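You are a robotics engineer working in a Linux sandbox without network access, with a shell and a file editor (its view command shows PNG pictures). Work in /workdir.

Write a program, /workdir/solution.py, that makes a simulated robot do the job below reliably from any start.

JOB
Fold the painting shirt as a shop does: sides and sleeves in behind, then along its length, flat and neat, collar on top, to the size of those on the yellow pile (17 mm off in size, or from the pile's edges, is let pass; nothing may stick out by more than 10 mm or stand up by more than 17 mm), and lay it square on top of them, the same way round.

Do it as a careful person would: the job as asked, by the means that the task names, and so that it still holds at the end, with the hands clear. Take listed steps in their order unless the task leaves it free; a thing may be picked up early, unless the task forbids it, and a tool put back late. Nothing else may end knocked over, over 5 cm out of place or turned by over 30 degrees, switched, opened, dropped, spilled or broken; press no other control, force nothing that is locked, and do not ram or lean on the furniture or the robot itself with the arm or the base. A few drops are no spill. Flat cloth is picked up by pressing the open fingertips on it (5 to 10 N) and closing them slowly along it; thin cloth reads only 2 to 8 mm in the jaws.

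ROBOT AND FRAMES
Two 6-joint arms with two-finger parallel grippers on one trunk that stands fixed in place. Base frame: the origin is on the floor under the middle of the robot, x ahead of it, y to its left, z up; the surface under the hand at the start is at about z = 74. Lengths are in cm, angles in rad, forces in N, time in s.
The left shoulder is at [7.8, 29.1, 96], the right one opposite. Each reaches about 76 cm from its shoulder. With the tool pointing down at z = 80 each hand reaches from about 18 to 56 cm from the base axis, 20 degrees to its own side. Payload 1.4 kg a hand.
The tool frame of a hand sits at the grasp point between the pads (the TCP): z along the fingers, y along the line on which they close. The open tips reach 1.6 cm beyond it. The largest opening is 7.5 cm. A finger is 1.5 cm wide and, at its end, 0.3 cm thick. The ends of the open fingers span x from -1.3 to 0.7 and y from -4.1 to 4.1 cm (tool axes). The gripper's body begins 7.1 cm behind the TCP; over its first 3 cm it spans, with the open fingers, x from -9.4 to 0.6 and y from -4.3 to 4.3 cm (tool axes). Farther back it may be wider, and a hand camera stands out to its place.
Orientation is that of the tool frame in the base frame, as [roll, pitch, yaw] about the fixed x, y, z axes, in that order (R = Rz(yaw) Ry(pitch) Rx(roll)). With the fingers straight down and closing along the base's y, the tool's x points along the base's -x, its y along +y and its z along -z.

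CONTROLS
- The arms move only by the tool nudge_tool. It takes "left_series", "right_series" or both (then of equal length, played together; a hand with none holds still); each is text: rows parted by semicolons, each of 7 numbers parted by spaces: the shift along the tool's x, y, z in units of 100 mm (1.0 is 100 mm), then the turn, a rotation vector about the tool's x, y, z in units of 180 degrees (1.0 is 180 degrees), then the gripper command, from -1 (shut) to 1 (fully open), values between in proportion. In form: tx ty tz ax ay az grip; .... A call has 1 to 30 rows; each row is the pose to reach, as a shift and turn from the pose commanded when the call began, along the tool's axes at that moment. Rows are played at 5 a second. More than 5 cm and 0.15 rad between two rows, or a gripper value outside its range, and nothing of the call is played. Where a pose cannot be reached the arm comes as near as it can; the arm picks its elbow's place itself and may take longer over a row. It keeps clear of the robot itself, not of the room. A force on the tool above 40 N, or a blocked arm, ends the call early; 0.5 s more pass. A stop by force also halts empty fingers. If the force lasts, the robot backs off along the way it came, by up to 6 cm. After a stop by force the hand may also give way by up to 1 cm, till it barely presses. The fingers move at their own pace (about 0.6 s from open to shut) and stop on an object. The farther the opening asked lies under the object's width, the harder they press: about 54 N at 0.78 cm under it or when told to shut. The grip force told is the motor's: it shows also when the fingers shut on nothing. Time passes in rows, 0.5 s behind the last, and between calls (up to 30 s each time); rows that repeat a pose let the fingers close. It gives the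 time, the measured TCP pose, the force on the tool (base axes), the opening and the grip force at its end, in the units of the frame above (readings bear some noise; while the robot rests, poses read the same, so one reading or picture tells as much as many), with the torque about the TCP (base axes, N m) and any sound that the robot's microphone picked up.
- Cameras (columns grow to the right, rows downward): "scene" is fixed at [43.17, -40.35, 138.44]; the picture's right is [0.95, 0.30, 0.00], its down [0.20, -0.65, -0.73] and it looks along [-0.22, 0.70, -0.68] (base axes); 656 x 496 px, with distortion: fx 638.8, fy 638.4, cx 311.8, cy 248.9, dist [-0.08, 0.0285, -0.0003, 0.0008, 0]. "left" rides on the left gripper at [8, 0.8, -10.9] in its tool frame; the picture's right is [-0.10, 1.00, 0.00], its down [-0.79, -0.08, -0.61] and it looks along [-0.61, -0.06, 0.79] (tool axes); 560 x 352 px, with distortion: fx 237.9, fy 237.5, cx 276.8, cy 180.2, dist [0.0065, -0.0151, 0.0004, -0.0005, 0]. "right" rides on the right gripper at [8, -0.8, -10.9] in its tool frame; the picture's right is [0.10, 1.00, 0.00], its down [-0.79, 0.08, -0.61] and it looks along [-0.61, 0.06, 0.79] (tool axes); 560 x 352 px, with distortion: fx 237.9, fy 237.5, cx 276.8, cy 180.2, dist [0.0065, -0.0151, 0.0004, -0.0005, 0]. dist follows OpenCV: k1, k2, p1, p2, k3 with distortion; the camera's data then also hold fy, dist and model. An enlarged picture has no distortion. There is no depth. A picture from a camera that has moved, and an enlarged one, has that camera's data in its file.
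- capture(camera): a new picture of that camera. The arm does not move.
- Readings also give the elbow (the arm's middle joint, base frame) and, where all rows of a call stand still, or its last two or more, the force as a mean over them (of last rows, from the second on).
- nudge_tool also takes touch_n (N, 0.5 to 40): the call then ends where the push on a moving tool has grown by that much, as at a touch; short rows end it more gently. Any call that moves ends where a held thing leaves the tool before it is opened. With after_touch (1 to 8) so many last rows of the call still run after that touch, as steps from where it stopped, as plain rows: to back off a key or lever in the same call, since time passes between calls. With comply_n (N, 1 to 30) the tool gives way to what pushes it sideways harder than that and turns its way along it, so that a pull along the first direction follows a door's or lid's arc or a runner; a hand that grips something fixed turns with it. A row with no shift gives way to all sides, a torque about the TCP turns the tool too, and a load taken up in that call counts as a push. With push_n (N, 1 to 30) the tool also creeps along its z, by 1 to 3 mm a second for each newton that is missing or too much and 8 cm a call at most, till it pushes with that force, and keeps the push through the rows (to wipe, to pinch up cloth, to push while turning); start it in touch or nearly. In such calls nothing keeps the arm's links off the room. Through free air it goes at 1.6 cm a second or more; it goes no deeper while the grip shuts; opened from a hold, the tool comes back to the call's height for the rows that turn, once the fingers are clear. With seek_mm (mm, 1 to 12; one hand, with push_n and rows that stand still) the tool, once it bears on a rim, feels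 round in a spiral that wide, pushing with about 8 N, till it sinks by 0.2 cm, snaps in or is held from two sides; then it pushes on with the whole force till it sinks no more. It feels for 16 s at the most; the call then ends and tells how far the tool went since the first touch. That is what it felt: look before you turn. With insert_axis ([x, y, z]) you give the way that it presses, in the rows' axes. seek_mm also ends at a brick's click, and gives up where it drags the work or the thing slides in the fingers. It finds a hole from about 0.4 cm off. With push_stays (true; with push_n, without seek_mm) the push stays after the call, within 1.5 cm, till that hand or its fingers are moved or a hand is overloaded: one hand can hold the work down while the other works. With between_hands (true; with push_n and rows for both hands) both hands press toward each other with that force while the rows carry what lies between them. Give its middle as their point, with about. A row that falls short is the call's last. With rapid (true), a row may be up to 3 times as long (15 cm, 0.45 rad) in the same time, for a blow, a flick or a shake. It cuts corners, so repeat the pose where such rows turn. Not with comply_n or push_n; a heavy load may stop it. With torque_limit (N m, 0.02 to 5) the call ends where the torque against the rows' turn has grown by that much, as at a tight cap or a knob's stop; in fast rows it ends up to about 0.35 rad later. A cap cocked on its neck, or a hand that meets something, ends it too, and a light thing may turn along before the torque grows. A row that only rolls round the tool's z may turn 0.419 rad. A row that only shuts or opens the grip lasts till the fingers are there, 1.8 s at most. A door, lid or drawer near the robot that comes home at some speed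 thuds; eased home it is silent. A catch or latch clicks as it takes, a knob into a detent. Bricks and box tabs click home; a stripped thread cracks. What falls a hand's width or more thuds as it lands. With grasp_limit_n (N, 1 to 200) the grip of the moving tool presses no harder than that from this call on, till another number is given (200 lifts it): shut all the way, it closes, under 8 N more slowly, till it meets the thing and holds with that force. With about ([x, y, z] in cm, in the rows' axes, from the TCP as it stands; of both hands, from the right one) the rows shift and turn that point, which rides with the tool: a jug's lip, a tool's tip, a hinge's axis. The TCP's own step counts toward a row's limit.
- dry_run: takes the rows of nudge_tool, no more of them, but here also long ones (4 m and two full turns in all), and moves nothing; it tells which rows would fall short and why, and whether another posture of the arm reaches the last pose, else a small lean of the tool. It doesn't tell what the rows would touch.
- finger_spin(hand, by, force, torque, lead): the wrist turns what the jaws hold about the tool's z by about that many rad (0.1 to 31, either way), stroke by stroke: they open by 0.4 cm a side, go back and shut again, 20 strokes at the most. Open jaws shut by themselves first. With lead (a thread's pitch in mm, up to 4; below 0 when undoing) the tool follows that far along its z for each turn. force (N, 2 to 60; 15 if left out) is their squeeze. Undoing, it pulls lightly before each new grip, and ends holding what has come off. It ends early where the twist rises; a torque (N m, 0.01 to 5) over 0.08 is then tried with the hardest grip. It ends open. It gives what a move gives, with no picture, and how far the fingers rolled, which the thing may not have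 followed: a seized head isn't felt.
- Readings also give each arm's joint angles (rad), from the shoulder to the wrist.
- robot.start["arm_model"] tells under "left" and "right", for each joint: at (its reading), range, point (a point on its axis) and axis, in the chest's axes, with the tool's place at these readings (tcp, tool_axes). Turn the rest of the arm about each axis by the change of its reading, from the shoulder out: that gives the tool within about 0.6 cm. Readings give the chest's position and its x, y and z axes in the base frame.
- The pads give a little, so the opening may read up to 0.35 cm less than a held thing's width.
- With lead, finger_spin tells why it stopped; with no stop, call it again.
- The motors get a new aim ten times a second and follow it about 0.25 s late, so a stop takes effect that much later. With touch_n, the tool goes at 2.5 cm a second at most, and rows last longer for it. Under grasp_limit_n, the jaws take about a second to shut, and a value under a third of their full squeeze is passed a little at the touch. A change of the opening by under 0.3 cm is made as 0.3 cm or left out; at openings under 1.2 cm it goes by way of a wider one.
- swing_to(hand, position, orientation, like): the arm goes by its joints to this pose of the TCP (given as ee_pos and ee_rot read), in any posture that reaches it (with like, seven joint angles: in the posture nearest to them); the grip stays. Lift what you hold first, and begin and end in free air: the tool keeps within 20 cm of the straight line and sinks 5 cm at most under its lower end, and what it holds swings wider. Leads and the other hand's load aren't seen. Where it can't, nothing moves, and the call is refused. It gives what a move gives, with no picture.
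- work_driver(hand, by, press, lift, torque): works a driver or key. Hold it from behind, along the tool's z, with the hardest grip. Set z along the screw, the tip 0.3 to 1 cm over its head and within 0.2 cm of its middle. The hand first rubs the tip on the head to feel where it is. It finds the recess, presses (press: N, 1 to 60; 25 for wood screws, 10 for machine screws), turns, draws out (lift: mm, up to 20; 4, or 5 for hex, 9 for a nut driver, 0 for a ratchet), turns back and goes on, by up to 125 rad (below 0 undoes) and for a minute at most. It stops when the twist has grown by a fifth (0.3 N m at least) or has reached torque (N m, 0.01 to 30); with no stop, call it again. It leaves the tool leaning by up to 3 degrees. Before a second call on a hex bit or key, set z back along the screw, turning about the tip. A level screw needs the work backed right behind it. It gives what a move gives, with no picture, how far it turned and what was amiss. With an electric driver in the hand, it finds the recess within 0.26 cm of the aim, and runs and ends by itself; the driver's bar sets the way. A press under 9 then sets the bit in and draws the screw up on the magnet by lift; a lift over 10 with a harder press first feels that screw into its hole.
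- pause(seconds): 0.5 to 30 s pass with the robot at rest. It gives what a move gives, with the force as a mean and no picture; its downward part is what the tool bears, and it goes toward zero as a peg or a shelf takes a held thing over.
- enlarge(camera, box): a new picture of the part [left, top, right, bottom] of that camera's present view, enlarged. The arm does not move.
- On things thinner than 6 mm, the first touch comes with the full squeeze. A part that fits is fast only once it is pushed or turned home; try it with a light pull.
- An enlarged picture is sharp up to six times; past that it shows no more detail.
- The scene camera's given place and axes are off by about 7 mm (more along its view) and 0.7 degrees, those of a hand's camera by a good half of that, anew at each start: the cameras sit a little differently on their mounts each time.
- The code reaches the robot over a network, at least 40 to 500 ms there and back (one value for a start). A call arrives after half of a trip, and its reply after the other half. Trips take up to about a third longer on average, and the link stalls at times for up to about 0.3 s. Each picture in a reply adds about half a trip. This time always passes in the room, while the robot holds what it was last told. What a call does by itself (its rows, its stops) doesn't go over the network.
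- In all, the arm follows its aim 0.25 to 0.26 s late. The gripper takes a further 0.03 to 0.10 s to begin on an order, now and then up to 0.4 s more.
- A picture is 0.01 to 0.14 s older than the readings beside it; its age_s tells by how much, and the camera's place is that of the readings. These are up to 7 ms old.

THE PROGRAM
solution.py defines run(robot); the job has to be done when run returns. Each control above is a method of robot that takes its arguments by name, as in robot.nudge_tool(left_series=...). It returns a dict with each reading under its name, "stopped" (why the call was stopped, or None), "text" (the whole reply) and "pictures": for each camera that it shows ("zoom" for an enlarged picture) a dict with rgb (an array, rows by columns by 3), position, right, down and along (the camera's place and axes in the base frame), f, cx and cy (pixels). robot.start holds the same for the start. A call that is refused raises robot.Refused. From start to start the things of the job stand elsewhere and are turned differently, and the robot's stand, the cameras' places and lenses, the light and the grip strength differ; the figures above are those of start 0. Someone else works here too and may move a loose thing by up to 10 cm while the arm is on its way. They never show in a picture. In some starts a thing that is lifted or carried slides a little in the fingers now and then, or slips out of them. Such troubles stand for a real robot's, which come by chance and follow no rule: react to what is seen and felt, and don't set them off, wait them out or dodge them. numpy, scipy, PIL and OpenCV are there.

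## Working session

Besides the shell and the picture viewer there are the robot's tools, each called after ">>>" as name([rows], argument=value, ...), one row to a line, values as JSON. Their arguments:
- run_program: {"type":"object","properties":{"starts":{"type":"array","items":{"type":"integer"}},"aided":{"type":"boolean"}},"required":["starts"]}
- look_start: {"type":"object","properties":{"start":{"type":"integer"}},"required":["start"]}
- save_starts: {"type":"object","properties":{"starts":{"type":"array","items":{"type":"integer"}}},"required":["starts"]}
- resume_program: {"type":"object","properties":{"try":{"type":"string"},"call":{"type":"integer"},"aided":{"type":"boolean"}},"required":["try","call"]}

Start 0 reads:
t: 0.0
left_ee_pos: [29.8, 15.4, 102.08]
left_ee_rot: [3.14, 0.009, 3.135]
left_ft_force: [-1.1, 0.0, -1.2]
left_wrist_torque: [0.03, -0.07, 0.0]
left_grip_width: 7.5
left_finger_force: 0.0
left_joint angles: [0.482, 0.182, 0.0, 1.463, 1.491, 1.576, 0.475]
left_elbow: [12.0, 26.91, 122.0]
right_ee_pos: [27.1, -4.59, 99.09]
right_ee_rot: [-3.14, 0.009, -3.135]
right_ft_force: [-1.0, -0.2, -0.1]
right_wrist_torque: [0.01, 0.01, -0.01]
right_grip_width: 7.5
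right_finger_force: 0.0
right_joint angles: [0.787, 0.339, 0.0, 1.382, 1.415, 1.578, 0.78]
right_elbow: [13.59, -22.4, 120.88]
chest position: [0.01, 0.01, 95.99]
chest axes: [[1.0, 0.0004, 0.0], [-0.0004, 1.0, 0.0], [0.0, 0.0, 1.0]]
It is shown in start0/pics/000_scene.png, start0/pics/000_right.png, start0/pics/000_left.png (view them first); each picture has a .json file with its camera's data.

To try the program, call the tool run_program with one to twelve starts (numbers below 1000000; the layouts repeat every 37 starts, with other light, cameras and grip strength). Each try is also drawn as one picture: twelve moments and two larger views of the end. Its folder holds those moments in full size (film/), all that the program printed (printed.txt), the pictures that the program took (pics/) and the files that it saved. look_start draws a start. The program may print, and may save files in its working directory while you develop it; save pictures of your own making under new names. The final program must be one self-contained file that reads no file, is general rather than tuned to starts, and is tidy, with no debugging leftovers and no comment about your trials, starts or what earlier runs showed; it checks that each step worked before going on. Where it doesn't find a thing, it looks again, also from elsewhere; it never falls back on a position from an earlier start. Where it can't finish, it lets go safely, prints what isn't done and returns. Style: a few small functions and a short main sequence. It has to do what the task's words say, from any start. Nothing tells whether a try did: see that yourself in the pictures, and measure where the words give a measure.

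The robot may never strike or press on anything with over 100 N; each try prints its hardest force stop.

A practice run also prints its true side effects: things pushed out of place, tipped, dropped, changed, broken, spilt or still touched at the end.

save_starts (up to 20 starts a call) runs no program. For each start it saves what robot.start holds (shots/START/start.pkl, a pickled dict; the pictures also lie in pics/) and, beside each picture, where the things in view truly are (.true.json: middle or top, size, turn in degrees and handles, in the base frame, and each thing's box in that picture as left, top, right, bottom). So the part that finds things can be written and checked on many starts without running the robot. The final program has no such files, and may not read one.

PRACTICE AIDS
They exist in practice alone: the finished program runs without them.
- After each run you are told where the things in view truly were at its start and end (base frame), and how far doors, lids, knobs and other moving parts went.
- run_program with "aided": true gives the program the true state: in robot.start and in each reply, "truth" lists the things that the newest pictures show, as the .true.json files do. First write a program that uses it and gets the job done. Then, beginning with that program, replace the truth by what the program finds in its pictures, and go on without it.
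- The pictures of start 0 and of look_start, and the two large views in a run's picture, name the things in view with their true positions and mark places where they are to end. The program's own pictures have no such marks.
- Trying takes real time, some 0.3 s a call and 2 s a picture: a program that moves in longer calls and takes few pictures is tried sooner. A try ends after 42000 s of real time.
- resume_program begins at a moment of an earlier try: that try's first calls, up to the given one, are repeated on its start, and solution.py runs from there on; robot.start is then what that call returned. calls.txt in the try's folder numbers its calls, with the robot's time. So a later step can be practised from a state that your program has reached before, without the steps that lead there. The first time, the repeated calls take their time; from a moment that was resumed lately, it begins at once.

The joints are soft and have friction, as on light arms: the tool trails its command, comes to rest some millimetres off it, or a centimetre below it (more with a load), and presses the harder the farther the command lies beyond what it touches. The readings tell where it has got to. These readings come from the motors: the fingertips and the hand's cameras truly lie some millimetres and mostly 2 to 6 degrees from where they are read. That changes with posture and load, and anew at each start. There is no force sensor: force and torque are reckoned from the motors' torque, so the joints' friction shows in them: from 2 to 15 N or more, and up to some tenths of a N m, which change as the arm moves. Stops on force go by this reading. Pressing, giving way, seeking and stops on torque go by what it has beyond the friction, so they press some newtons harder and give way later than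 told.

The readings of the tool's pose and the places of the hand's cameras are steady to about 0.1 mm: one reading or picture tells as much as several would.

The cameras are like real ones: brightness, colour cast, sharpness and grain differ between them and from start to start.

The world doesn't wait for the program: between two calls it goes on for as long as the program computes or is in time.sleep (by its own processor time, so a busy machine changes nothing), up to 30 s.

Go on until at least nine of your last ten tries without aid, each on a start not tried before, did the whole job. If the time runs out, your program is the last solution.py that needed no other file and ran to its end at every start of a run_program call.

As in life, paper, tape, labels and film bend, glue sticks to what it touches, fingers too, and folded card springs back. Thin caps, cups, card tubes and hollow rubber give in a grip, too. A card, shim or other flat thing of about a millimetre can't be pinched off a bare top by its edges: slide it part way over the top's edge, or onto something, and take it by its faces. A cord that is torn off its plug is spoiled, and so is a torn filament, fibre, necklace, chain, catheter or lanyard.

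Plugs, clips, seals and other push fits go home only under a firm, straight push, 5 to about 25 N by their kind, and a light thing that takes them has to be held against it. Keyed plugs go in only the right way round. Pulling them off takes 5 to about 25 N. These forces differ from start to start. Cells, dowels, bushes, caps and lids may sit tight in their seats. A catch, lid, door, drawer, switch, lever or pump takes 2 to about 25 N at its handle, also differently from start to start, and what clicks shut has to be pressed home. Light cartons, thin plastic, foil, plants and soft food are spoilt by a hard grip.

```bash
cd /workdir; ls -laR . | head -50; cat start0/pics/*.json; nproc; free -g; python3 -c "import cv2, scipy, numpy; print(cv2.__version__, scipy.__version__, numpy.__version__)"
```

```text
.:
total 16
drwxr-xr-x  4 agent agent 4096 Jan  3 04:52 .
drwxr-xr-x 22 root  root  4096 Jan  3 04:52 ..
drwxr-xr-x  2 agent agent 4096 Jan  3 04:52 pics
drwxr-xr-x  3 agent agent 4096 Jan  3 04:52 start0

./pics:
total 8
drwxr-xr-x 2 agent agent 4096 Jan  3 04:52 .
drwxr-xr-x 4 agent agent 4096 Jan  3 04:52 ..

./start0:
total 12
drwxr-xr-x 3 agent agent 4096 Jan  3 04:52 .
drwxr-xr-x 4 agent agent 4096 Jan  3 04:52 ..
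drwxr-xr-x 2 agent agent 4096 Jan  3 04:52 pics

./start0/pics:
total 908
drwxr-xr-x 2 agent agent   4096 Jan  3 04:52 .
drwxr-xr-x 3 agent agent   4096 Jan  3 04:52 ..
-rw-r--r-- 1 agent agent    276 Jan  1  1970 000_left.json
-rw-r--r-- 1 agent agent 287880 Jan  1  1970 000_left.png
-rw-r--r-- 1 agent agent    276 Jan  1  1970 000_right.json
-rw-r--r-- 1 agent agent 223217 Jan  1  1970 000_right.png
-rw-r--r-- 1 agent agent    272 Jan  1  1970 000_scene.json
-rw-r--r-- 1 agent agent 391707 Jan  1  1970 000_scene.png
{"position": [21.72, 16.21, 112.94], "right": [0.1045, 0.9945, 0.0029], "down": [0.7814, -0.0839, 0.6183], "along": [0.6152, -0.0625, -0.7859], "f": 237.9, "cx": 276.8, "cy": 180.2, "fy": 237.5, "dist": [0.0065, -0.0151, 0.0004, -0.0005, 0], "model": "radial", "age_s": 0.044}{"position": [18.96, -5.46, 109.99], "right": [-0.1054, 0.9945, -0.0026], "down": [0.7812, 0.0844, 0.6186], "along": [0.6153, 0.0631, -0.7858], "f": 237.9, "cx": 276.8, "cy": 180.2, "fy": 237.5, "dist": [0.0065, -0.0151, 0.0004, -0.0005, 0], "model": "radial", "age_s": 0.047}{"position": [43.17, -40.35, 138.44], "right": [0.9542, 0.2991, 0.0], "down": [0.2046, -0.6528, -0.7294], "along": [-0.2181, 0.696, -0.6841], "f": 638.8, "cx": 311.8, "cy": 248.9, "fy": 638.4, "dist": [-0.08, 0.0285, -0.0003, 0.0008, 0], "model": "radial", "age_s": 0.038}2
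               total        used        free      shared  buff/cache   available
Mem:               3           0           3           0           0           3
Swap:              0           0           0
4.12.0 1.16.1 2.3.5
```

View /workdir/start0/pics/000_scene.png

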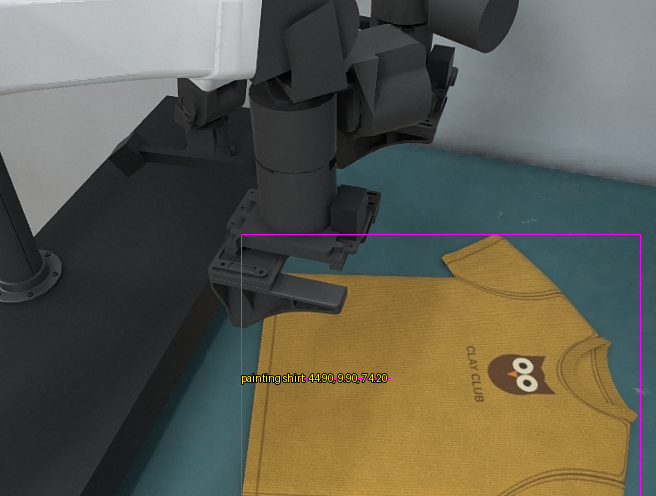

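View /workdir/start0/pics/000_right.png

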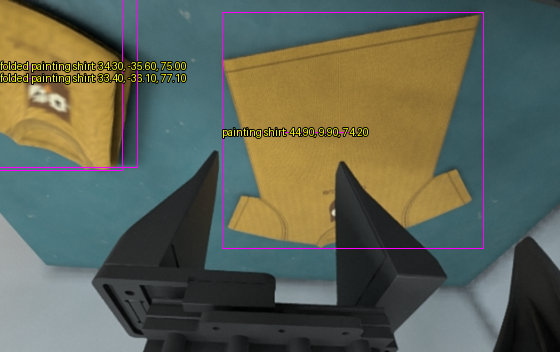

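View /workdir/start0/pics/000_left.png

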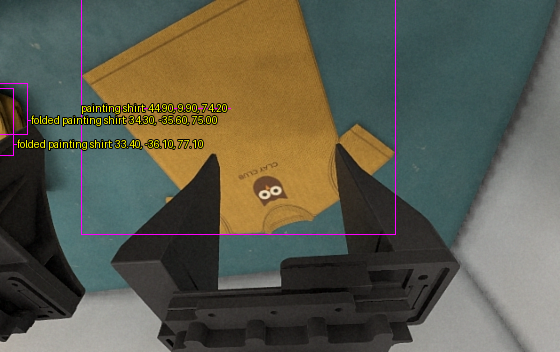

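>>> save_starts(starts=[0,1,2,3,4,5,6,7,8,9,10,11,12,13,14,15,16,17,18,19])

```text
shots/0: start.pkl, pics/000_scene.true.json, pics/000_right.true.json, pics/000_left.true.json
shots/1: start.pkl, pics/000_scene.true.json, pics/000_right.true.json, pics/000_left.true.json
shots/2: start.pkl, pics/000_scene.true.json, pics/000_right.true.json, pics/000_left.true.json
shots/3: start.pkl, pics/000_scene.true.json, pics/000_right.true.json, pics/000_left.true.json
shots/4: start.pkl, pics/000_scene.true.json, pics/000_right.true.json, pics/000_left.true.json
shots/5: start.pkl, pics/000_scene.true.json, pics/000_right.true.json, pics/000_left.true.json
shots/6: start.pkl, pics/000_scene.true.json, pics/000_right.true.json, pics/000_left.true.json
shots/7: start.pkl, pics/000_scene.true.json, pics/000_right.true.json, pics/000_left.true.json
shots/8: start.pkl, pics/000_scene.true.json, pics/000_right.true.json, pics/000_left.true.json
shots/9: start.pkl, pics/000_scene.true.json, pics/000_right.true.json, pics/000_left.true.json
shots/10: start.pkl, pics/000_scene.true.json, pics/000_right.true.json, pics/000_left.true.json
shots/11: start.pkl, pics/000_scene.true.json, pics/000_right.true.json, pics/000_left.true.json
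shots/12: start.pkl, pics/000_scene.true.json, pics/000_right.true.json, pics/000_left.true.json
shots/13: start.pkl, pics/000_scene.true.json, pics/000_right.true.json, pics/000_left.true.json
shots/14: start.pkl, pics/000_scene.true.json, pics/000_right.true.json, pics/000_left.true.json
shots/15: start.pkl, pics/000_scene.true.json, pics/000_right.true.json, pics/000_left.true.json
shots/16: start.pkl, pics/000_scene.true.json, pics/000_right.true.json, pics/000_left.true.json
shots/17: start.pkl, pics/000_scene.true.json, pics/000_right.true.json, pics/000_left.true.json
shots/18: start.pkl, pics/000_scene.true.json, pics/000_right.true.json, pics/000_left.true.json
shots/19: start.pkl, pics/000_scene.true.json, pics/000_right.true.json, pics/000_left.true.json
```

>>> look_start(start=1)

```text
t: 0.0
left_ee_pos: [26.33, 7.72, 101.66]
left_ee_rot: [3.14, 0.007, 3.131]
left_ft_force: [-0.3, 1.2, -0.5]
left_wrist_torque: [0.01, 0.02, 0.02]
left_grip_width: 7.5
left_finger_force: 0.2
left_joint angles: [0.737, 0.243, 0.0, 1.405, 1.491, 1.578, 0.726]
left_elbow: [12.2, 24.39, 121.6]
right_ee_pos: [30.65, -13.2, 100.27]
right_ee_rot: [3.13, 0.001, -3.133]
right_ft_force: [-1.6, -1.0, -0.8]
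right_wrist_torque: [0.03, 0.02, -0.01]
right_grip_width: 7.5
right_finger_force: 0.0
right_joint angles: [0.52, 0.241, 0.0, 1.464, 1.429, 1.562, 0.513]
right_elbow: [13.2, -25.89, 121.61]
chest position: [-0.01, 0.0, 96.0]
chest axes: [[1.0, 0.0004, 0.0], [-0.0004, 1.0, 0.0], [0.0, 0.0, 1.0]]
pictures: runs/002_start1/pics/000_scene.png, runs/002_start1/pics/000_right.png, runs/002_start1/pics/000_left.png
```

```bash
cd /workdir; for i in 0 1 2; do for c in scene right left; do cat shots/$i/pics/000_$c.true.json; echo; done; done; python3 -c "
import pickle
d=pickle.load(open('shots/0/start.pkl','rb'))
for k,v in d.items():
    if k=='pictures':
        for c,p in v.items(): print(c,{a:(b if a!='rgb' else b.shape) for a,b in p.items()})
    else: print(k,repr(v))
"
```

```text
{"time_s": 0.0, "things": [{"name": "painting shirt", "centre": [44.9, 9.9, 74.2], "corners": [[18.2, 20.0, 74.2], [26.8, -12.2, 74.2], [62.5, -11.6, 74.3], [49.5, 37.2, 74.3]], "top_z": 74.8, "own_corners": [[18.2, 20.0, 74.2], [26.8, -12.2, 74.2], [62.5, -11.6, 74.3], [49.5, 37.2, 74.3]], "lies_open": 1.0, "neck": [64.5, 15.1, 74.2], "box": [241, 234, 640, 517]}, {"name": "folded painting shirt", "centre": [33.4, -36.1, 77.1], "size": [18.9, 22.9, 2.1], "yaw": -114.0, "tilt": 0, "foot_top_z": [76.1, 78.2]}, {"name": "folded painting shirt", "centre": [34.3, -35.6, 75.0], "size": [18.9, 22.9, 2.1], "yaw": -116.0, "tilt": 0, "foot_top_z": [73.8, 76.2]}]}
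{"time_s": 0.0, "things": [{"name": "painting shirt", "centre": [44.9, 9.9, 74.2], "corners": [[18.2, 20.0, 74.2], [26.8, -12.2, 74.2], [62.5, -11.6, 74.3], [49.5, 37.2, 74.3]], "top_z": 74.8, "own_corners": [[18.2, 20.0, 74.2], [26.8, -12.2, 74.2], [62.5, -11.6, 74.3], [49.5, 37.2, 74.3]], "lies_open": 1.0, "neck": [64.5, 15.1, 74.2], "box": [222, 12, 483, 248]}, {"name": "folded painting shirt", "centre": [33.4, -36.1, 77.1], "size": [18.9, 22.9, 2.1], "yaw": -114.0, "tilt": 0, "foot_top_z": [76.1, 78.2], "box": [-26, -13, 122, 170]}, {"name": "folded painting shirt", "centre": [34.3, -35.6, 75.0], "size": [18.9, 22.9, 2.1], "yaw": -116.0, "tilt": 0, "foot_top_z": [73.8, 76.2], "box": [-7, -13, 137, 167]}]}
{"time_s": 0.0, "things": [{"name": "painting shirt", "centre": [44.9, 9.9, 74.2], "corners": [[18.2, 20.0, 74.2], [26.8, -12.2, 74.2], [62.5, -11.6, 74.3], [49.5, 37.2, 74.3]], "top_z": 74.8, "own_corners": [[18.2, 20.0, 74.2], [26.8, -12.2, 74.2], [62.5, -11.6, 74.3], [49.5, 37.2, 74.3]], "lies_open": 1.0, "neck": [64.5, 15.1, 74.2], "box": [81, -13, 395, 234]}, {"name": "folded painting shirt", "centre": [33.4, -36.1, 77.1], "size": [18.9, 22.9, 2.1], "yaw": -114.0, "tilt": 0, "foot_top_z": [76.1, 78.2], "box": [-26, 88, 13, 155]}, {"name": "folded painting shirt", "centre": [34.3, -35.6, 75.0], "size": [18.9, 22.9, 2.1], "yaw": -116.0, "tilt": 0, "foot_top_z": [73.8, 76.2], "box": [-25, 83, 27, 134]}]}
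{"time_s": 0.0, "things": [{"name": "painting shirt", "centre": [42.0, -0.6, 74.2], "corners": [[18.1, -16.1, 74.2], [52.2, -26.4, 74.3], [54.7, 24.0, 74.3], [19.7, 17.1, 74.2]], "top_z": 74.8, "own_corners": [[19.7, 17.1, 74.2], [18.1, -16.1, 74.2], [52.2, -26.4, 74.3], [54.7, 24.0, 74.3]], "lies_open": 1.0, "neck": [62.3, -1.6, 74.2], "box": [17, 203, 397, 517]}, {"name": "folded painting shirt", "centre": [41.3, -46.1, 77.1], "size": [18.9, 22.9, 2.1], "yaw": -103.0, "tilt": 0, "foot_top_z": [76.1, 78.2], "box": [176, 108, 255, 148]}, {"name": "folded painting shirt", "centre": [42.2, -46.2, 75.0], "size": [18.9, 22.9, 2.1], "yaw": -105.0, "tilt": 0, "foot_top_z": [73.8, 76.2], "box": [173, 125, 254, 155]}]}
{"time_s": 0.0, "things": [{"name": "painting shirt", "centre": [42.0, -0.6, 74.2], "corners": [[18.1, -16.1, 74.2], [52.2, -26.4, 74.3], [54.7, 24.0, 74.3], [19.7, 17.1, 74.2]], "top_z": 74.8, "own_corners": [[19.7, 17.1, 74.2], [18.1, -16.1, 74.2], [52.2, -26.4, 74.3], [54.7, 24.0, 74.3]], "lies_open": 1.0, "neck": [62.3, -1.6, 74.2], "box": [214, -14, 531, 234]}, {"name": "folded painting shirt", "centre": [41.3, -46.1, 77.1], "size": [18.9, 22.9, 2.1], "yaw": -103.0, "tilt": 0, "foot_top_z": [76.1, 78.2], "box": [-10, 13, 128, 174]}, {"name": "folded painting shirt", "centre": [42.2, -46.2, 75.0], "size": [18.9, 22.9, 2.1], "yaw": -105.0, "tilt": 0, "foot_top_z": [73.8, 76.2], "box": [20, 18, 141, 172]}]}
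{"time_s": 0.0, "things": [{"name": "painting shirt", "centre": [42.0, -0.6, 74.2], "corners": [[18.1, -16.1, 74.2], [52.2, -26.4, 74.3], [54.7, 24.0, 74.3], [19.7, 17.1, 74.2]], "top_z": 74.8, "own_corners": [[19.7, 17.1, 74.2], [18.1, -16.1, 74.2], [52.2, -26.4, 74.3], [54.7, 24.0, 74.3]], "lies_open": 1.0, "neck": [62.3, -1.6, 74.2], "box": [98, -13, 391, 218]}, {"name": "folded painting shirt", "centre": [41.3, -46.1, 77.1], "size": [18.9, 22.9, 2.1], "yaw": -103.0, "tilt": 0, "foot_top_z": [76.1, 78.2], "box": [-26, 132, 103, 216]}, {"name": "folded painting shirt", "centre": [42.2, -46.2, 75.0], "size": [18.9, 22.9, 2.1], "yaw": -105.0, "tilt": 0, "foot_top_z": [73.8, 76.2], "box": [-21, 128, 110, 210]}]}
{"time_s": 0.0, "things": [{"name": "painting shirt", "centre": [46.4, -3.0, 74.2], "corners": [[21.4, 10.7, 74.2], [25.5, -22.4, 74.2], [60.9, -26.7, 74.3], [54.7, 23.4, 74.3]], "top_z": 74.8, "own_corners": [[21.4, 10.7, 74.2], [25.5, -22.4, 74.2], [60.9, -26.7, 74.3], [54.7, 23.4, 74.3]], "lies_open": 1.0, "neck": [66.5, -0.6, 74.2], "box": [126, 213, 559, 515]}, {"name": "folded painting shirt", "centre": [32.7, -49.2, 77.1], "size": [18.9, 22.9, 2.1], "yaw": -85.0, "tilt": 0, "foot_top_z": [76.1, 78.2], "box": [-33, 473, 12, 513]}, {"name": "folded painting shirt", "centre": [33.9, -48.5, 75.0], "size": [18.9, 22.9, 2.1], "yaw": -87.0, "tilt": 0, "foot_top_z": [73.8, 76.2], "box": [-33, 463, 21, 513]}]}
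{"time_s": 0.0, "things": [{"name": "painting shirt", "centre": [46.4, -3.0, 74.2], "corners": [[21.4, 10.7, 74.2], [25.5, -22.4, 74.2], [60.9, -26.7, 74.3], [54.7, 23.4, 74.3]], "top_z": 74.8, "own_corners": [[21.4, 10.7, 74.2], [25.5, -22.4, 74.2], [60.9, -26.7, 74.3], [54.7, 23.4, 74.3]], "lies_open": 1.0, "neck": [66.5, -0.6, 74.2], "box": [236, 12, 564, 252]}, {"name": "folded painting shirt", "centre": [32.7, -49.2, 77.1], "size": [18.9, 22.9, 2.1], "yaw": -85.0, "tilt": 0, "foot_top_z": [76.1, 78.2], "box": [-26, -13, 151, 137]}, {"name": "folded painting shirt", "centre": [33.9, -48.5, 75.0], "size": [18.9, 22.9, 2.1], "yaw": -87.0, "tilt": 0, "foot_top_z": [73.8, 76.2], "box": [75, -14, 161, 133]}]}
{"time_s": 0.0, "things": [{"name": "painting shirt", "centre": [46.4, -3.0, 74.2], "corners": [[21.4, 10.7, 74.2], [25.5, -22.4, 74.2], [60.9, -26.7, 74.3], [54.7, 23.4, 74.3]], "top_z": 74.8, "own_corners": [[21.4, 10.7, 74.2], [25.5, -22.4, 74.2], [60.9, -26.7, 74.3], [54.7, 23.4, 74.3]], "lies_open": 1.0, "neck": [66.5, -0.6, 74.2], "box": [68, 20, 358, 273]}, {"name": "folded painting shirt", "centre": [32.7, -49.2, 77.1], "size": [18.9, 22.9, 2.1], "yaw": -85.0, "tilt": 0, "foot_top_z": [76.1, 78.2], "box": [-26, 161, 25, 229]}, {"name": "folded painting shirt", "centre": [33.9, -48.5, 75.0], "size": [18.9, 22.9, 2.1], "yaw": -87.0, "tilt": 0, "foot_top_z": [73.8, 76.2], "box": [-26, 136, 39, 222]}]}
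stopped None
text 't: 0.0\nleft_ee_pos: [29.8, 15.4, 102.08]\nleft_ee_rot: [3.14, 0.009, 3.135]\nleft_ft_force: [-1.1, 0.0, -1.2]\nleft_wrist_torque: [0.03, -0.07, 0.0]\nleft_grip_width: 7.5\nleft_finger_force: 0.0\nleft_joint angles: [0.482, 0.182, 0.0, 1.463, 1.491, 1.576, 0.475]\nleft_elbow: [12.0, 26.91, 122.0]\nright_ee_pos: [27.1, -4.59, 99.09]\nright_ee_rot: [-3.14, 0.009, -3.135]\nright_ft_force: [-1.0, -0.2, -0.1]\nright_wrist_torque: [0.01, 0.01, -0.01]\nright_grip_width: 7.5\nright_finger_force: 0.0\nright_joint angles: [0.787, 0.339, 0.0, 1.382, 1.415, 1.578, 0.78]\nright_elbow: [13.59, -22.4, 120.88]\nchest position: [0.01, 0.01, 95.99]\nchest axes: [[1.0, 0.0004, 0.0], [-0.0004, 1.0, 0.0], [0.0, 0.0, 1.0]]'
t 0.0
left_ee_pos [29.8, 15.4, 102.08]
left_ee_rot [3.14, 0.009, 3.135]
left_ft_force [-1.1, 0.0, -1.2]
left_wrist_torque [0.03, -0.07, 0.0]
left_grip_width 7.5
left_finger_force 0.0
left_joint angles [0.482, 0.182, 0.0, 1.463, 1.491, 1.576, 0.475]
left_elbow [12.0, 26.91, 122.0]
right_ee_pos [27.1, -4.59, 99.09]
right_ee_rot [-3.14, 0.009, -3.135]
right_ft_force [-1.0, -0.2, -0.1]
right_wrist_torque [0.01, 0.01, -0.01]
right_grip_width 7.5
right_finger_force 0.0
right_joint angles [0.787, 0.339, 0.0, 1.382, 1.415, 1.578, 0.78]
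right_elbow [13.59, -22.4, 120.88]
chest position [0.01, 0.01, 95.99]
chest axes [[1.0, 0.0004, 0.0], [-0.0004, 1.0, 0.0], [0.0, 0.0, 1.0]]
scene {'position': array([ 43.17, -40.35, 138.44]), 'right': array([0.9542, 0.2991, 0.    ]), 'down': array([ 0.2046, -0.6528, -0.7294]), 'along': array([-0.2181,  0.696 , -0.6841]), 'f': 638.8, 'cx': 311.8, 'cy': 248.9, 'fy': 638.4, 'dist': array([-0.08  ,  0.0285, -0.0003,  0.0008,  0.    ]), 'model': 'radial', 'age_s': 0.038, 'rgb': (496, 656, 3)}
right {'position': array([ 18.96,  -5.46, 109.99]), 'right': array([-0.1054,  0.9945, -0.0026]), 'down': array([0.7812, 0.0844, 0.6186]), 'along': array([ 0.6153,  0.0631, -0.7858]), 'f': 237.9, 'cx': 276.8, 'cy': 180.2, 'fy': 237.5, 'dist': array([ 0.0065, -0.0151,  0.0004, -0.0005,  0.    ]), 'model': 'radial', 'age_s': 0.047, 'rgb': (352, 560, 3)}
left {'position': array([ 21.72,  16.21, 112.94]), 'right': array([0.1045, 0.9945, 0.0029]), 'down': array([ 0.7814, -0.0839,  0.6183]), 'along': array([ 0.6152, -0.0625, -0.7859]), 'f': 237.9, 'cx': 276.8, 'cy': 180.2, 'fy': 237.5, 'dist': array([ 0.0065, -0.0151,  0.0004, -0.0005,  0.    ]), 'model': 'radial', 'age_s': 0.044, 'rgb': (352, 560, 3)}
arm_model {'left': {'at': [0.48171, 0.18082, 0.0, 1.46346, 1.49069, 1.57638, 0.47403], 'range': [[-2.58309, 3.01942], [-1.53589, 2.05949], [0.0, 0.0], [0.03491, 3.05433], [-1.53589, 1.53589], [0.03491, 3.10669], [-2.05949, 2.05949]], 'point': [[6.0, 30.0, -4.09], [7.77, 29.07, 0.0], [7.77, 29.07, 0.0], [11.98, 26.87, 25.97], [34.02, 15.35, 30.15], [37.57, 13.5, 22.78], [34.1, 15.33, 19.22]], 'axis': [[0.0, 0.0, -1.0], [0.4633, 0.8862, 0.0], [0.0, 0.0, 0.0], [0.4633, 0.8862, 0.0], [0.4633, 0.8862, 0.0], [0.8862, -0.4633, 0.0067], [-0.0085, -0.0019, 1.0]], 'slides': [False, False, False, False, False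, False, False], 'tcp': [29.81, 15.39, 6.09], 'tool_axes': [[-0.9999, 0.0076, -0.0085], [0.0076, 1.0, 0.0019], [0.0085, 0.0019, -1.0]]}, 'right': {'at': [0.78802, 0.33859, 0.0, 1.383, 1.41529, 1.5783, 0.78069], 'range': [[-2.58309, 3.01942], [-1.53589, 2.05949], [0.0, 0.0], [0.03491, 3.05433], [-1.53589, 1.53589], [0.03491, 3.10669], [-2.05949, 2.05949]], 'point': [[6.0, -30.0, -4.09], [7.41, -28.58, 0.0], [7.41, -28.58, 0.0], [13.59, -22.36, 24.9], [31.31, -4.55, 27.15], [34.12, -1.73, 19.77], [31.37, -4.54, 16.22]], 'axis': [[0.0, 0.0, 1.0], [-0.7089, 0.7053, 0.0], [0.0, 0.0, 0.0], [-0.7089, 0.7053, 0.0], [-0.7089, 0.7053, 0.0], [-0.7053, -0.7089, -0.0048], [0.0087, -0.0019, -1.0]], 'slides': [False, False, False, False, False, False, False], 'tcp': [27.08, -4.59, 3.09], 'tool_axes': [[-0.9999, -0.0073, -0.0087], [-0.0073, 1.0, -0.002], [0.0087, -0.0019, -1.0]]}}
```

>>> save_starts(starts=[20,21,22,23,24,25,26,27,28,29,30,31,32,33,34,35,36])

```text
shots/20: start.pkl, pics/000_scene.true.json, pics/000_right.true.json, pics/000_left.true.json
shots/21: start.pkl, pics/000_scene.true.json, pics/000_right.true.json, pics/000_left.true.json
shots/22: start.pkl, pics/000_scene.true.json, pics/000_right.true.json, pics/000_left.true.json
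shots/23: start.pkl, pics/000_scene.true.json, pics/000_right.true.json, pics/000_left.true.json
shots/24: start.pkl, pics/000_scene.true.json, pics/000_right.true.json, pics/000_left.true.json
shots/25: start.pkl, pics/000_scene.true.json, pics/000_right.true.json, pics/000_left.true.json
shots/26: start.pkl, pics/000_scene.true.json, pics/000_right.true.json, pics/000_left.true.json
shots/27: start.pkl, pics/000_scene.true.json, pics/000_right.true.json, pics/000_left.true.json
shots/28: start.pkl, pics/000_scene.true.json, pics/000_right.true.json, pics/000_left.true.json
shots/29: start.pkl, pics/000_scene.true.json, pics/000_right.true.json, pics/000_left.true.json
shots/30: start.pkl, pics/000_scene.true.json, pics/000_right.true.json, pics/000_left.true.json
shots/31: start.pkl, pics/000_scene.true.json, pics/000_right.true.json, pics/000_left.true.json
shots/32: start.pkl, pics/000_scene.true.json, pics/000_right.true.json, pics/000_left.true.json
shots/33: start.pkl, pics/000_scene.true.json, pics/000_right.true.json, pics/000_left.true.json
shots/34: start.pkl, pics/000_scene.true.json, pics/000_right.true.json, pics/000_left.true.json
shots/35: start.pkl, pics/000_scene.true.json, pics/000_right.true.json, pics/000_left.true.json
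shots/36: start.pkl, pics/000_scene.true.json, pics/000_right.true.json, pics/000_left.true.json
```

```bash
cd /workdir; cat > summ.py <<'E'
import json,pickle,numpy as np
for i in range(37):
    T={}
    for c in ['scene','right','left']:
        th=json.load(open(f'shots/{i}/pics/000_{c}.true.json'))['things']
        if len(th)>len(T): T=th
    s=T[0]; c=np.array(s['own_corners'])[:,:2]; n=np.array(s['neck'][:2])
    hm=(c[0]+c[1])/2; d=n-hm
    d0=pickle.load(open(f'shots/{i}/start.pkl','rb')); sc=d0['pictures']['scene']
    print(i,'c',s['centre'],'ang %.0f'%np.degrees(np.arctan2(d[1],d[0])),'hem %.1f len %.1f span %.1f'%(np.linalg.norm(c[0]-c[1]),np.linalg.norm(d),np.linalg.norm(c[2]-c[3])),'|',len(T)-1,[(t['name'][:6],t['centre'],t['size'],t['yaw']) for t in T[1:2]], [t['name'] for t in T[1:] if 'folded painting' not in t['name']], sc['position'].round(0))
E
python3 summ.py
python3 -c "
import cv2,numpy as np
for c,n in (('scene',6),('right',6),('left',6)):
    ims=[cv2.resize(cv2.imread(f'shots/{i}/pics/000_{c}.png'),None,fx=.5,fy=.5,interpolation=cv2.INTER_AREA) for i in range(36)]
    cv2.imwrite(f'pics/all_{c}.png',np.vstack([np.hstack(ims[r*n:r*n+n]) for r in range(36//n)]))
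"
```

```text
0 c [44.9, 9.9, 74.2] ang 15 hem 33.3 len 43.5 span 50.5 | 2 [('folded', [33.4, -36.1, 77.1], [18.9, 22.9, 2.1], -114.0)] [] [ 43. -40. 138.]
1 c [42.0, -0.6, 74.2] ang -3 hem 33.2 len 43.5 span 50.5 | 2 [('folded', [41.3, -46.1, 77.1], [18.9, 22.9, 2.1], -103.0)] [] [ 27.  37. 143.]
2 c [46.4, -3.0, 74.2] ang 7 hem 33.4 len 43.4 span 50.5 | 2 [('folded', [32.7, -49.2, 77.1], [18.9, 22.9, 2.1], -85.0)] [] [ 69. -36. 140.]
3 c [43.5, -10.2, 74.2] ang 3 hem 33.3 len 43.5 span 50.5 | 2 [('folded', [36.2, -46.3, 77.1], [18.9, 22.9, 2.1], -106.0)] [] [ 69. -10. 145.]
4 c [51.6, 15.1, 74.2] ang 1 hem 33.3 len 43.5 span 50.5 | 2 [('folded', [38.6, -28.6, 77.1], [18.9, 22.9, 2.1], -60.0)] [] [ 59.  47. 142.]
5 c [52.3, -6.6, 74.2] ang 8 hem 33.3 len 43.4 span 50.5 | 2 [('folded', [40.0, -48.8, 77.1], [18.9, 22.9, 2.1], -114.0)] [] [ 77. -38. 137.]
6 c [46.9, 5.5, 74.2] ang -1 hem 33.2 len 43.5 span 50.4 | 2 [('folded', [44.1, -38.4, 77.1], [18.9, 22.9, 2.1], -95.0)] [] [ 71.  39. 132.]
7 c [44.4, 13.0, 74.2] ang -4 hem 33.3 len 43.4 span 50.5 | 2 [('folded', [32.8, -21.8, 77.1], [18.9, 22.9, 2.1], -91.0)] [] [ -9.  52. 126.]
8 c [47.2, 1.3, 74.2] ang 26 hem 33.2 len 43.4 span 50.4 | 2 [('folded', [34.0, -45.3, 77.1], [18.9, 22.9, 2.1], -120.0)] [] [ 72.  -7. 146.]
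9 c [44.8, 6.5, 74.2] ang -5 hem 33.3 len 43.4 span 50.5 | 2 [('folded', [33.3, -33.7, 77.1], [18.9, 22.9, 2.1], -81.0)] [] [ 69.   2. 147.]
10 c [43.8, 2.5, 74.2] ang -5 hem 33.3 len 43.4 span 50.5 | 2 [('folded', [37.6, -37.9, 77.1], [18.9, 22.9, 2.1], -73.0)] [] [ 60. -36. 135.]
11 c [46.8, 12.1, 74.2] ang 8 hem 33.3 len 43.4 span 50.5 | 2 [('folded', [49.5, -32.7, 77.1], [18.9, 22.9, 2.1], -78.0)] [] [ 75. -39. 126.]
12 c [42.5, 4.7, 74.2] ang -0 hem 33.3 len 43.5 span 50.4 | 2 [('folded', [42.4, -41.3, 77.1], [18.9, 22.9, 2.1], -108.0)] [] [ 29. -53. 129.]
13 c [49.1, 2.1, 74.2] ang 5 hem 33.3 len 43.4 span 50.5 | 2 [('folded', [37.8, -43.6, 77.1], [18.9, 22.9, 2.1], -78.0)] [] [ 70. -18. 145.]
14 c [47.1, 0.0, 74.2] ang 11 hem 33.3 len 43.4 span 50.4 | 2 [('folded', [45.3, -45.6, 77.1], [18.9, 22.9, 2.1], -114.0)] [] [ 71.   5. 145.]
15 c [46.0, -1.4, 74.2] ang 4 hem 33.3 len 43.4 span 50.4 | 0 [] [] [ 31. -48. 136.]
16 c [46.9, 1.8, 74.2] ang 5 hem 33.3 len 43.4 span 50.4 | 2 [('folded', [31.0, -31.7, 77.1], [18.9, 22.9, 2.1], -90.0)] [] [ 61. -47. 129.]
17 c [46.2, 0.1, 74.2] ang 18 hem 33.3 len 43.5 span 50.4 | 2 [('folded', [34.7, -46.4, 77.1], [18.9, 22.9, 2.1], -107.0)] [] [ 68. -36. 136.]
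18 c [52.3, 10.9, 74.2] ang 5 hem 33.3 len 43.4 span 50.4 | 2 [('folded', [45.1, -35.5, 77.1], [18.9, 22.9, 2.1], -97.0)] [] [ 79. -25. 135.]
19 c [50.9, 6.9, 74.2] ang 8 hem 33.3 len 43.4 span 50.4 | 2 [('folded', [40.7, -43.8, 77.1], [18.9, 22.9, 2.1], -68.0)] [] [ 42. -55. 131.]
20 c [42.2, 13.9, 74.2] ang -4 hem 33.3 len 43.4 span 50.4 | 2 [('folded', [36.1, -37.0, 77.1], [18.9, 22.9, 2.1], -87.0)] [] [ 66.  28. 144.]
21 c [50.7, 8.5, 74.2] ang 16 hem 33.3 len 43.5 span 50.4 | 2 [('folded', [41.0, -35.5, 77.1], [18.9, 22.9, 2.1], -60.0)] [] [ 66. -46. 126.]
22 c [45.9, 0.9, 74.2] ang 10 hem 33.3 len 43.5 span 50.4 | 2 [('folded', [32.9, -40.6, 77.1], [18.9, 22.9, 2.1], -112.0)] [] [ 71.  26. 139.]
23 c [43.9, 2.6, 74.2] ang 8 hem 33.2 len 43.5 span 50.5 | 2 [('folded', [31.0, -32.4, 77.1], [18.9, 22.9, 2.1], -90.0)] [] [ 72.  14. 142.]
24 c [47.0, 6.8, 74.2] ang 17 hem 33.3 len 43.4 span 50.5 | 2 [('folded', [29.8, -37.6, 77.1], [18.9, 22.9, 2.1], -81.0)] [] [ 72. -15. 144.]
25 c [43.1, 6.0, 74.2] ang 12 hem 33.3 len 43.5 span 50.5 | 2 [('folded', [35.4, -41.6, 77.1], [18.9, 22.9, 2.1], -77.0)] [] [ 46. -54. 126.]
26 c [43.3, 2.0, 74.2] ang -4 hem 33.3 len 43.4 span 50.4 | 2 [('folded', [31.2, -41.9, 77.1], [18.9, 22.9, 2.1], -75.0)] [] [ 41. -59. 124.]
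27 c [46.9, 2.2, 74.2] ang 5 hem 33.3 len 43.4 span 50.5 | 2 [('folded', [39.0, -41.1, 77.1], [18.9, 22.9, 2.1], -93.0)] [] [ 56. -43. 137.]
28 c [43.6, 4.6, 74.2] ang -8 hem 33.3 len 43.5 span 50.4 | 2 [('folded', [37.7, -42.9, 77.1], [18.9, 22.9, 2.1], -68.0)] [] [ 68. -26. 138.]
29 c [43.9, 6.9, 74.2] ang 13 hem 33.3 len 43.4 span 50.5 | 2 [('folded', [31.8, -35.1, 77.1], [18.9, 22.9, 2.1], -109.0)] [] [ 42. -32. 144.]
30 c [43.3, -2.7, 74.2] ang -2 hem 33.3 len 43.4 span 50.4 | 2 [('folded', [33.6, -38.9, 77.1], [18.9, 22.9, 2.1], -84.0)] [] [-25. -72. 140.]
31 c [46.0, 4.4, 74.2] ang 5 hem 33.3 len 43.4 span 50.5 | 2 [('folded', [37.5, -32.8, 77.1], [18.9, 22.9, 2.1], -84.0)] [] [ 76.   8. 142.]
32 c [45.7, 1.2, 74.2] ang 11 hem 33.4 len 43.4 span 50.4 | 2 [('folded', [33.0, -45.5, 77.1], [18.9, 22.9, 2.1], -117.0)] [] [ 68.  17. 144.]
33 c [47.6, -4.3, 74.2] ang 9 hem 33.3 len 43.5 span 50.5 | 2 [('folded', [34.3, -43.5, 77.1], [18.9, 22.9, 2.1], -92.0)] [] [ 66. -41. 139.]
34 c [43.5, 11.2, 74.2] ang 13 hem 33.3 len 43.4 span 50.6 | 2 [('folded', [34.5, -37.1, 77.1], [18.9, 22.9, 2.1], -106.0)] [] [ 72.  19. 142.]
35 c [52.8, 6.2, 74.2] ang 16 hem 33.3 len 43.4 span 50.5 | 2 [('folded', [39.8, -34.8, 77.1], [18.9, 22.9, 2.1], -102.0)] [] [ 31. -48. 139.]
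36 c [50.1, 7.1, 74.2] ang -6 hem 33.4 len 43.5 span 50.4 | 2 [('folded', [44.0, -39.5, 77.1], [18.9, 22.9, 2.1], -64.0)] [] [ 77.   4. 145.]
```

View /workdir/pics/all_scene.png

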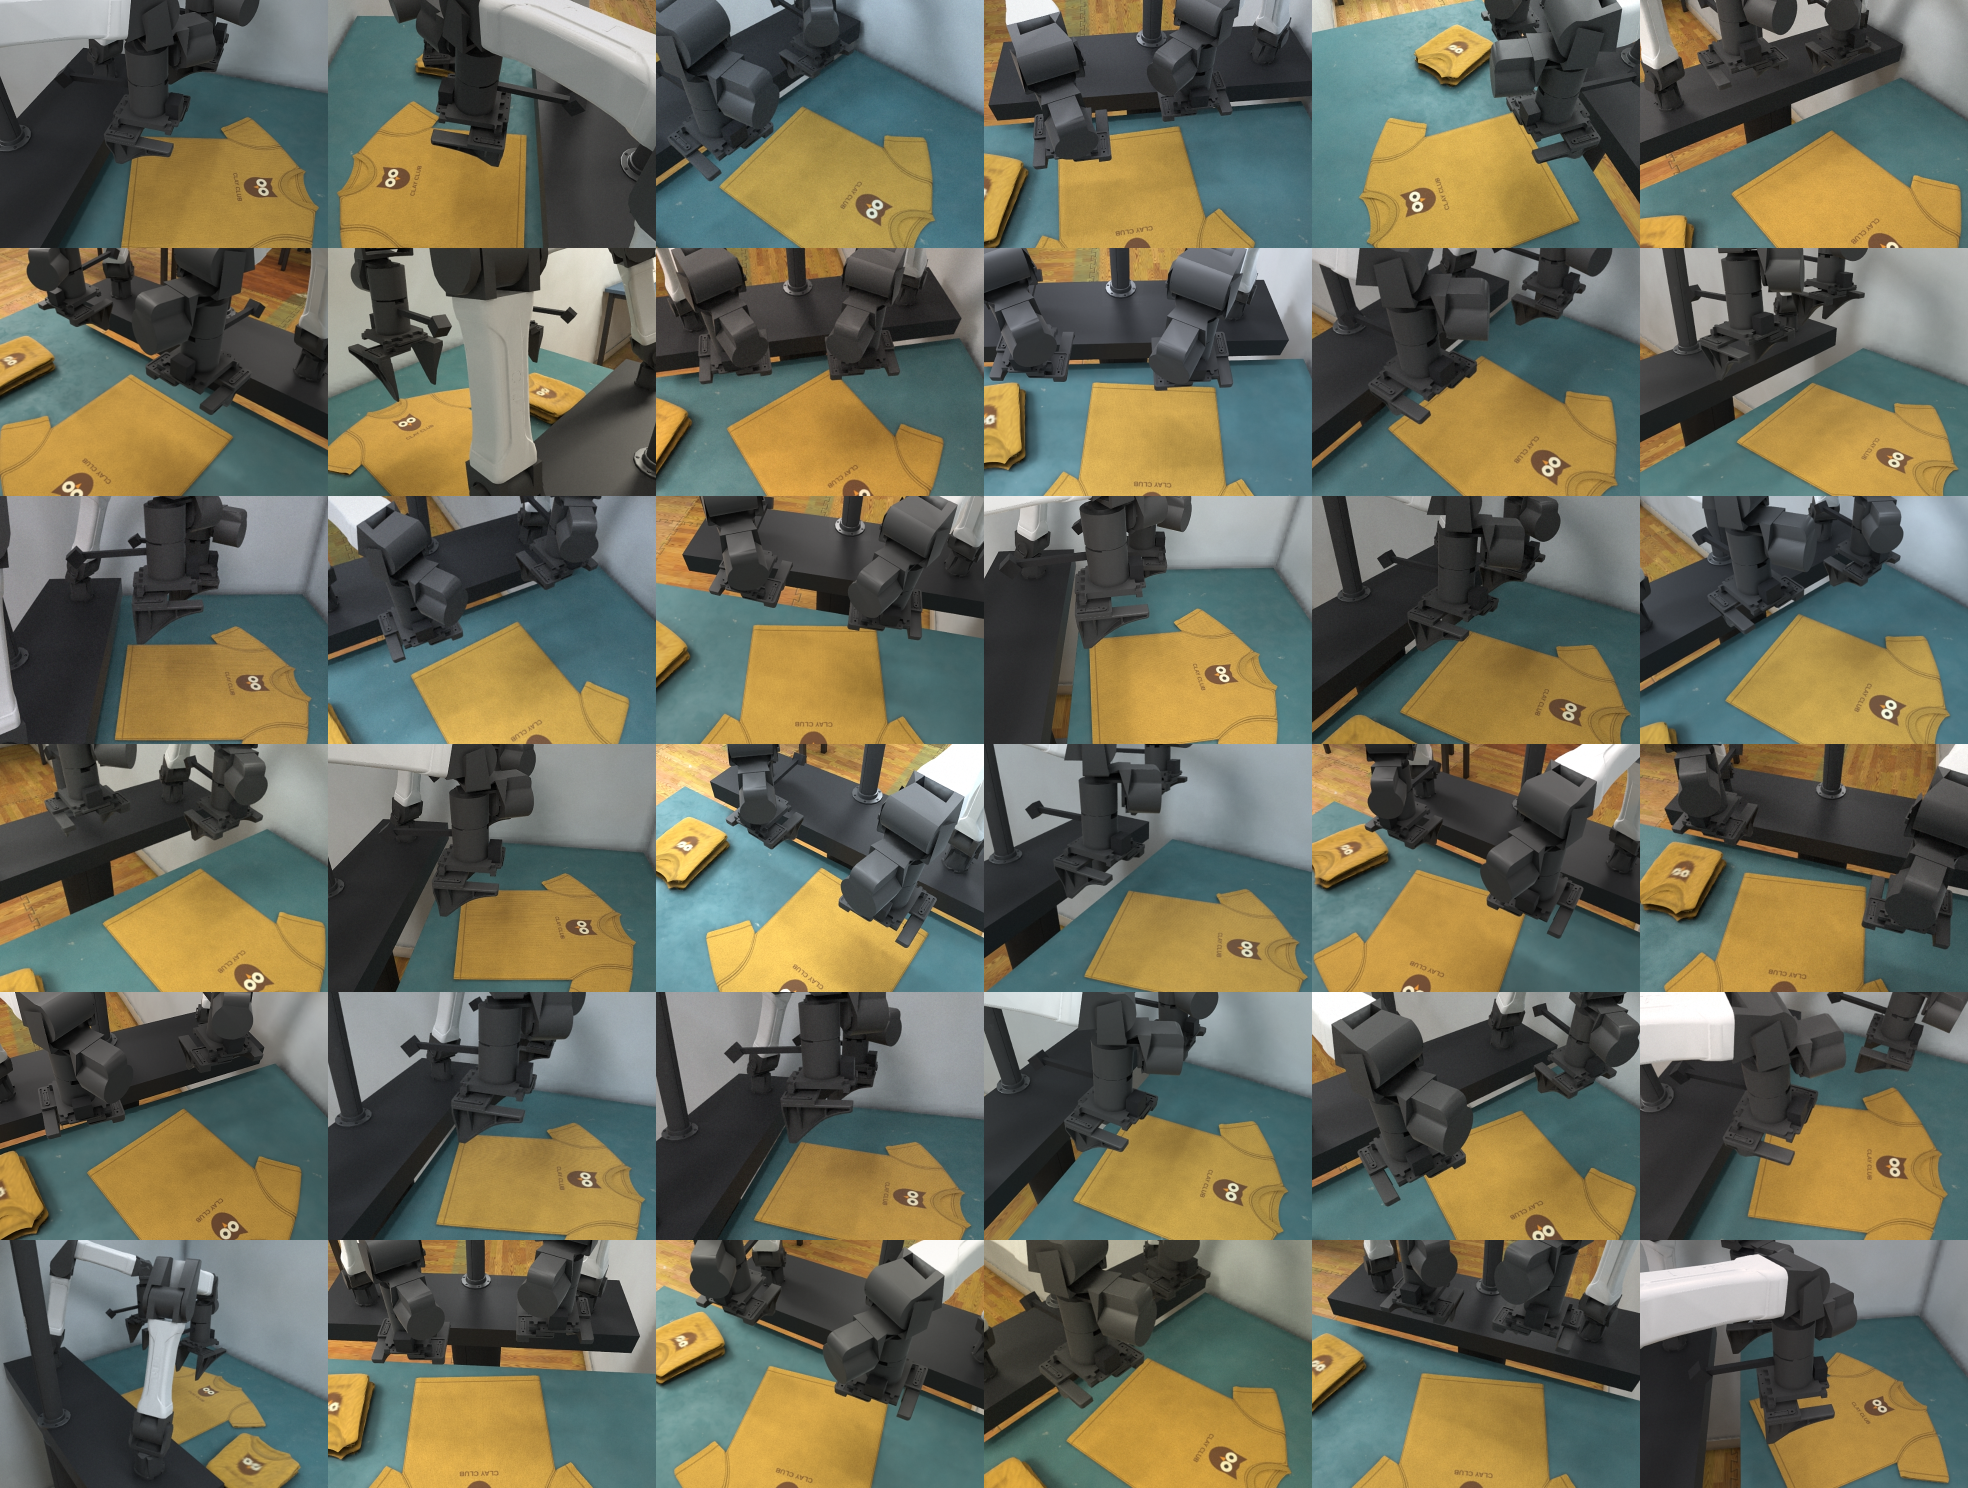

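View /workdir/pics/all_right.png

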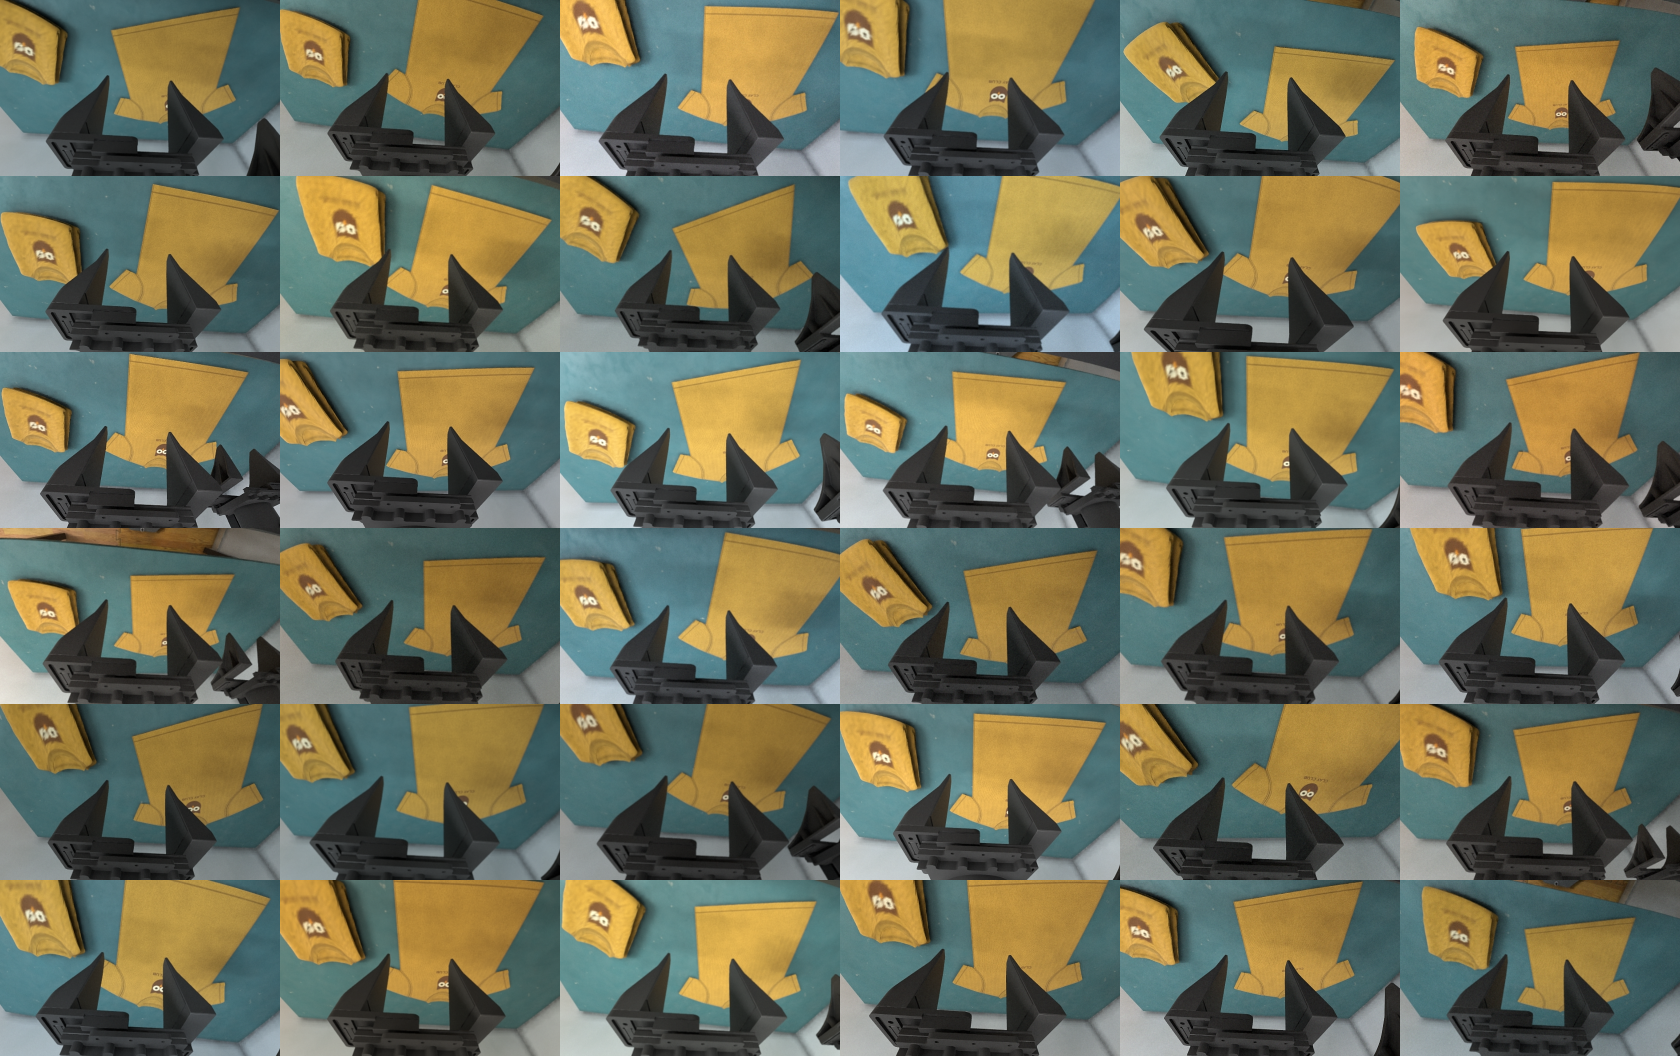

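```bash
cd /workdir; cat shots/15/pics/000_right.true.json; python3 -c "
import cv2,numpy as np
a=cv2.imread('shots/4/pics/000_scene.png'); b=cv2.imread('shots/23/pics/000_scene.png')
A=cv2.resize(a[30:200,180:400],None,fx=4,fy=4,interpolation=cv2.INTER_CUBIC)
B=cv2.resize(b[170:370,0:200],None,fx=3.4,fy=3.4,interpolation=cv2.INTER_CUBIC)
top=np.hstack([A,B]); bot=np.hstack([a,b]); bot=cv2.resize(bot,(top.shape[1],int(496*top.shape[1]/1312)))
cv2.imwrite('pics/pile.png',np.vstack([top,bot]))
"
```

```text
{"time_s": 0.0, "things": [{"name": "painting shirt", "centre": [46.0, -1.4, 74.2], "corners": [[21.8, 13.6, 74.2], [24.1, -19.6, 74.2], [59.2, -25.7, 74.3], [55.7, 24.6, 74.3]], "top_z": 74.8, "own_corners": [[21.8, 13.6, 74.2], [24.1, -19.6, 74.2], [59.2, -25.7, 74.3], [55.7, 24.6, 74.3]], "lies_open": 1.0, "neck": [66.2, 0.1, 74.2], "box": [210, 39, 453, 240]}]}
```

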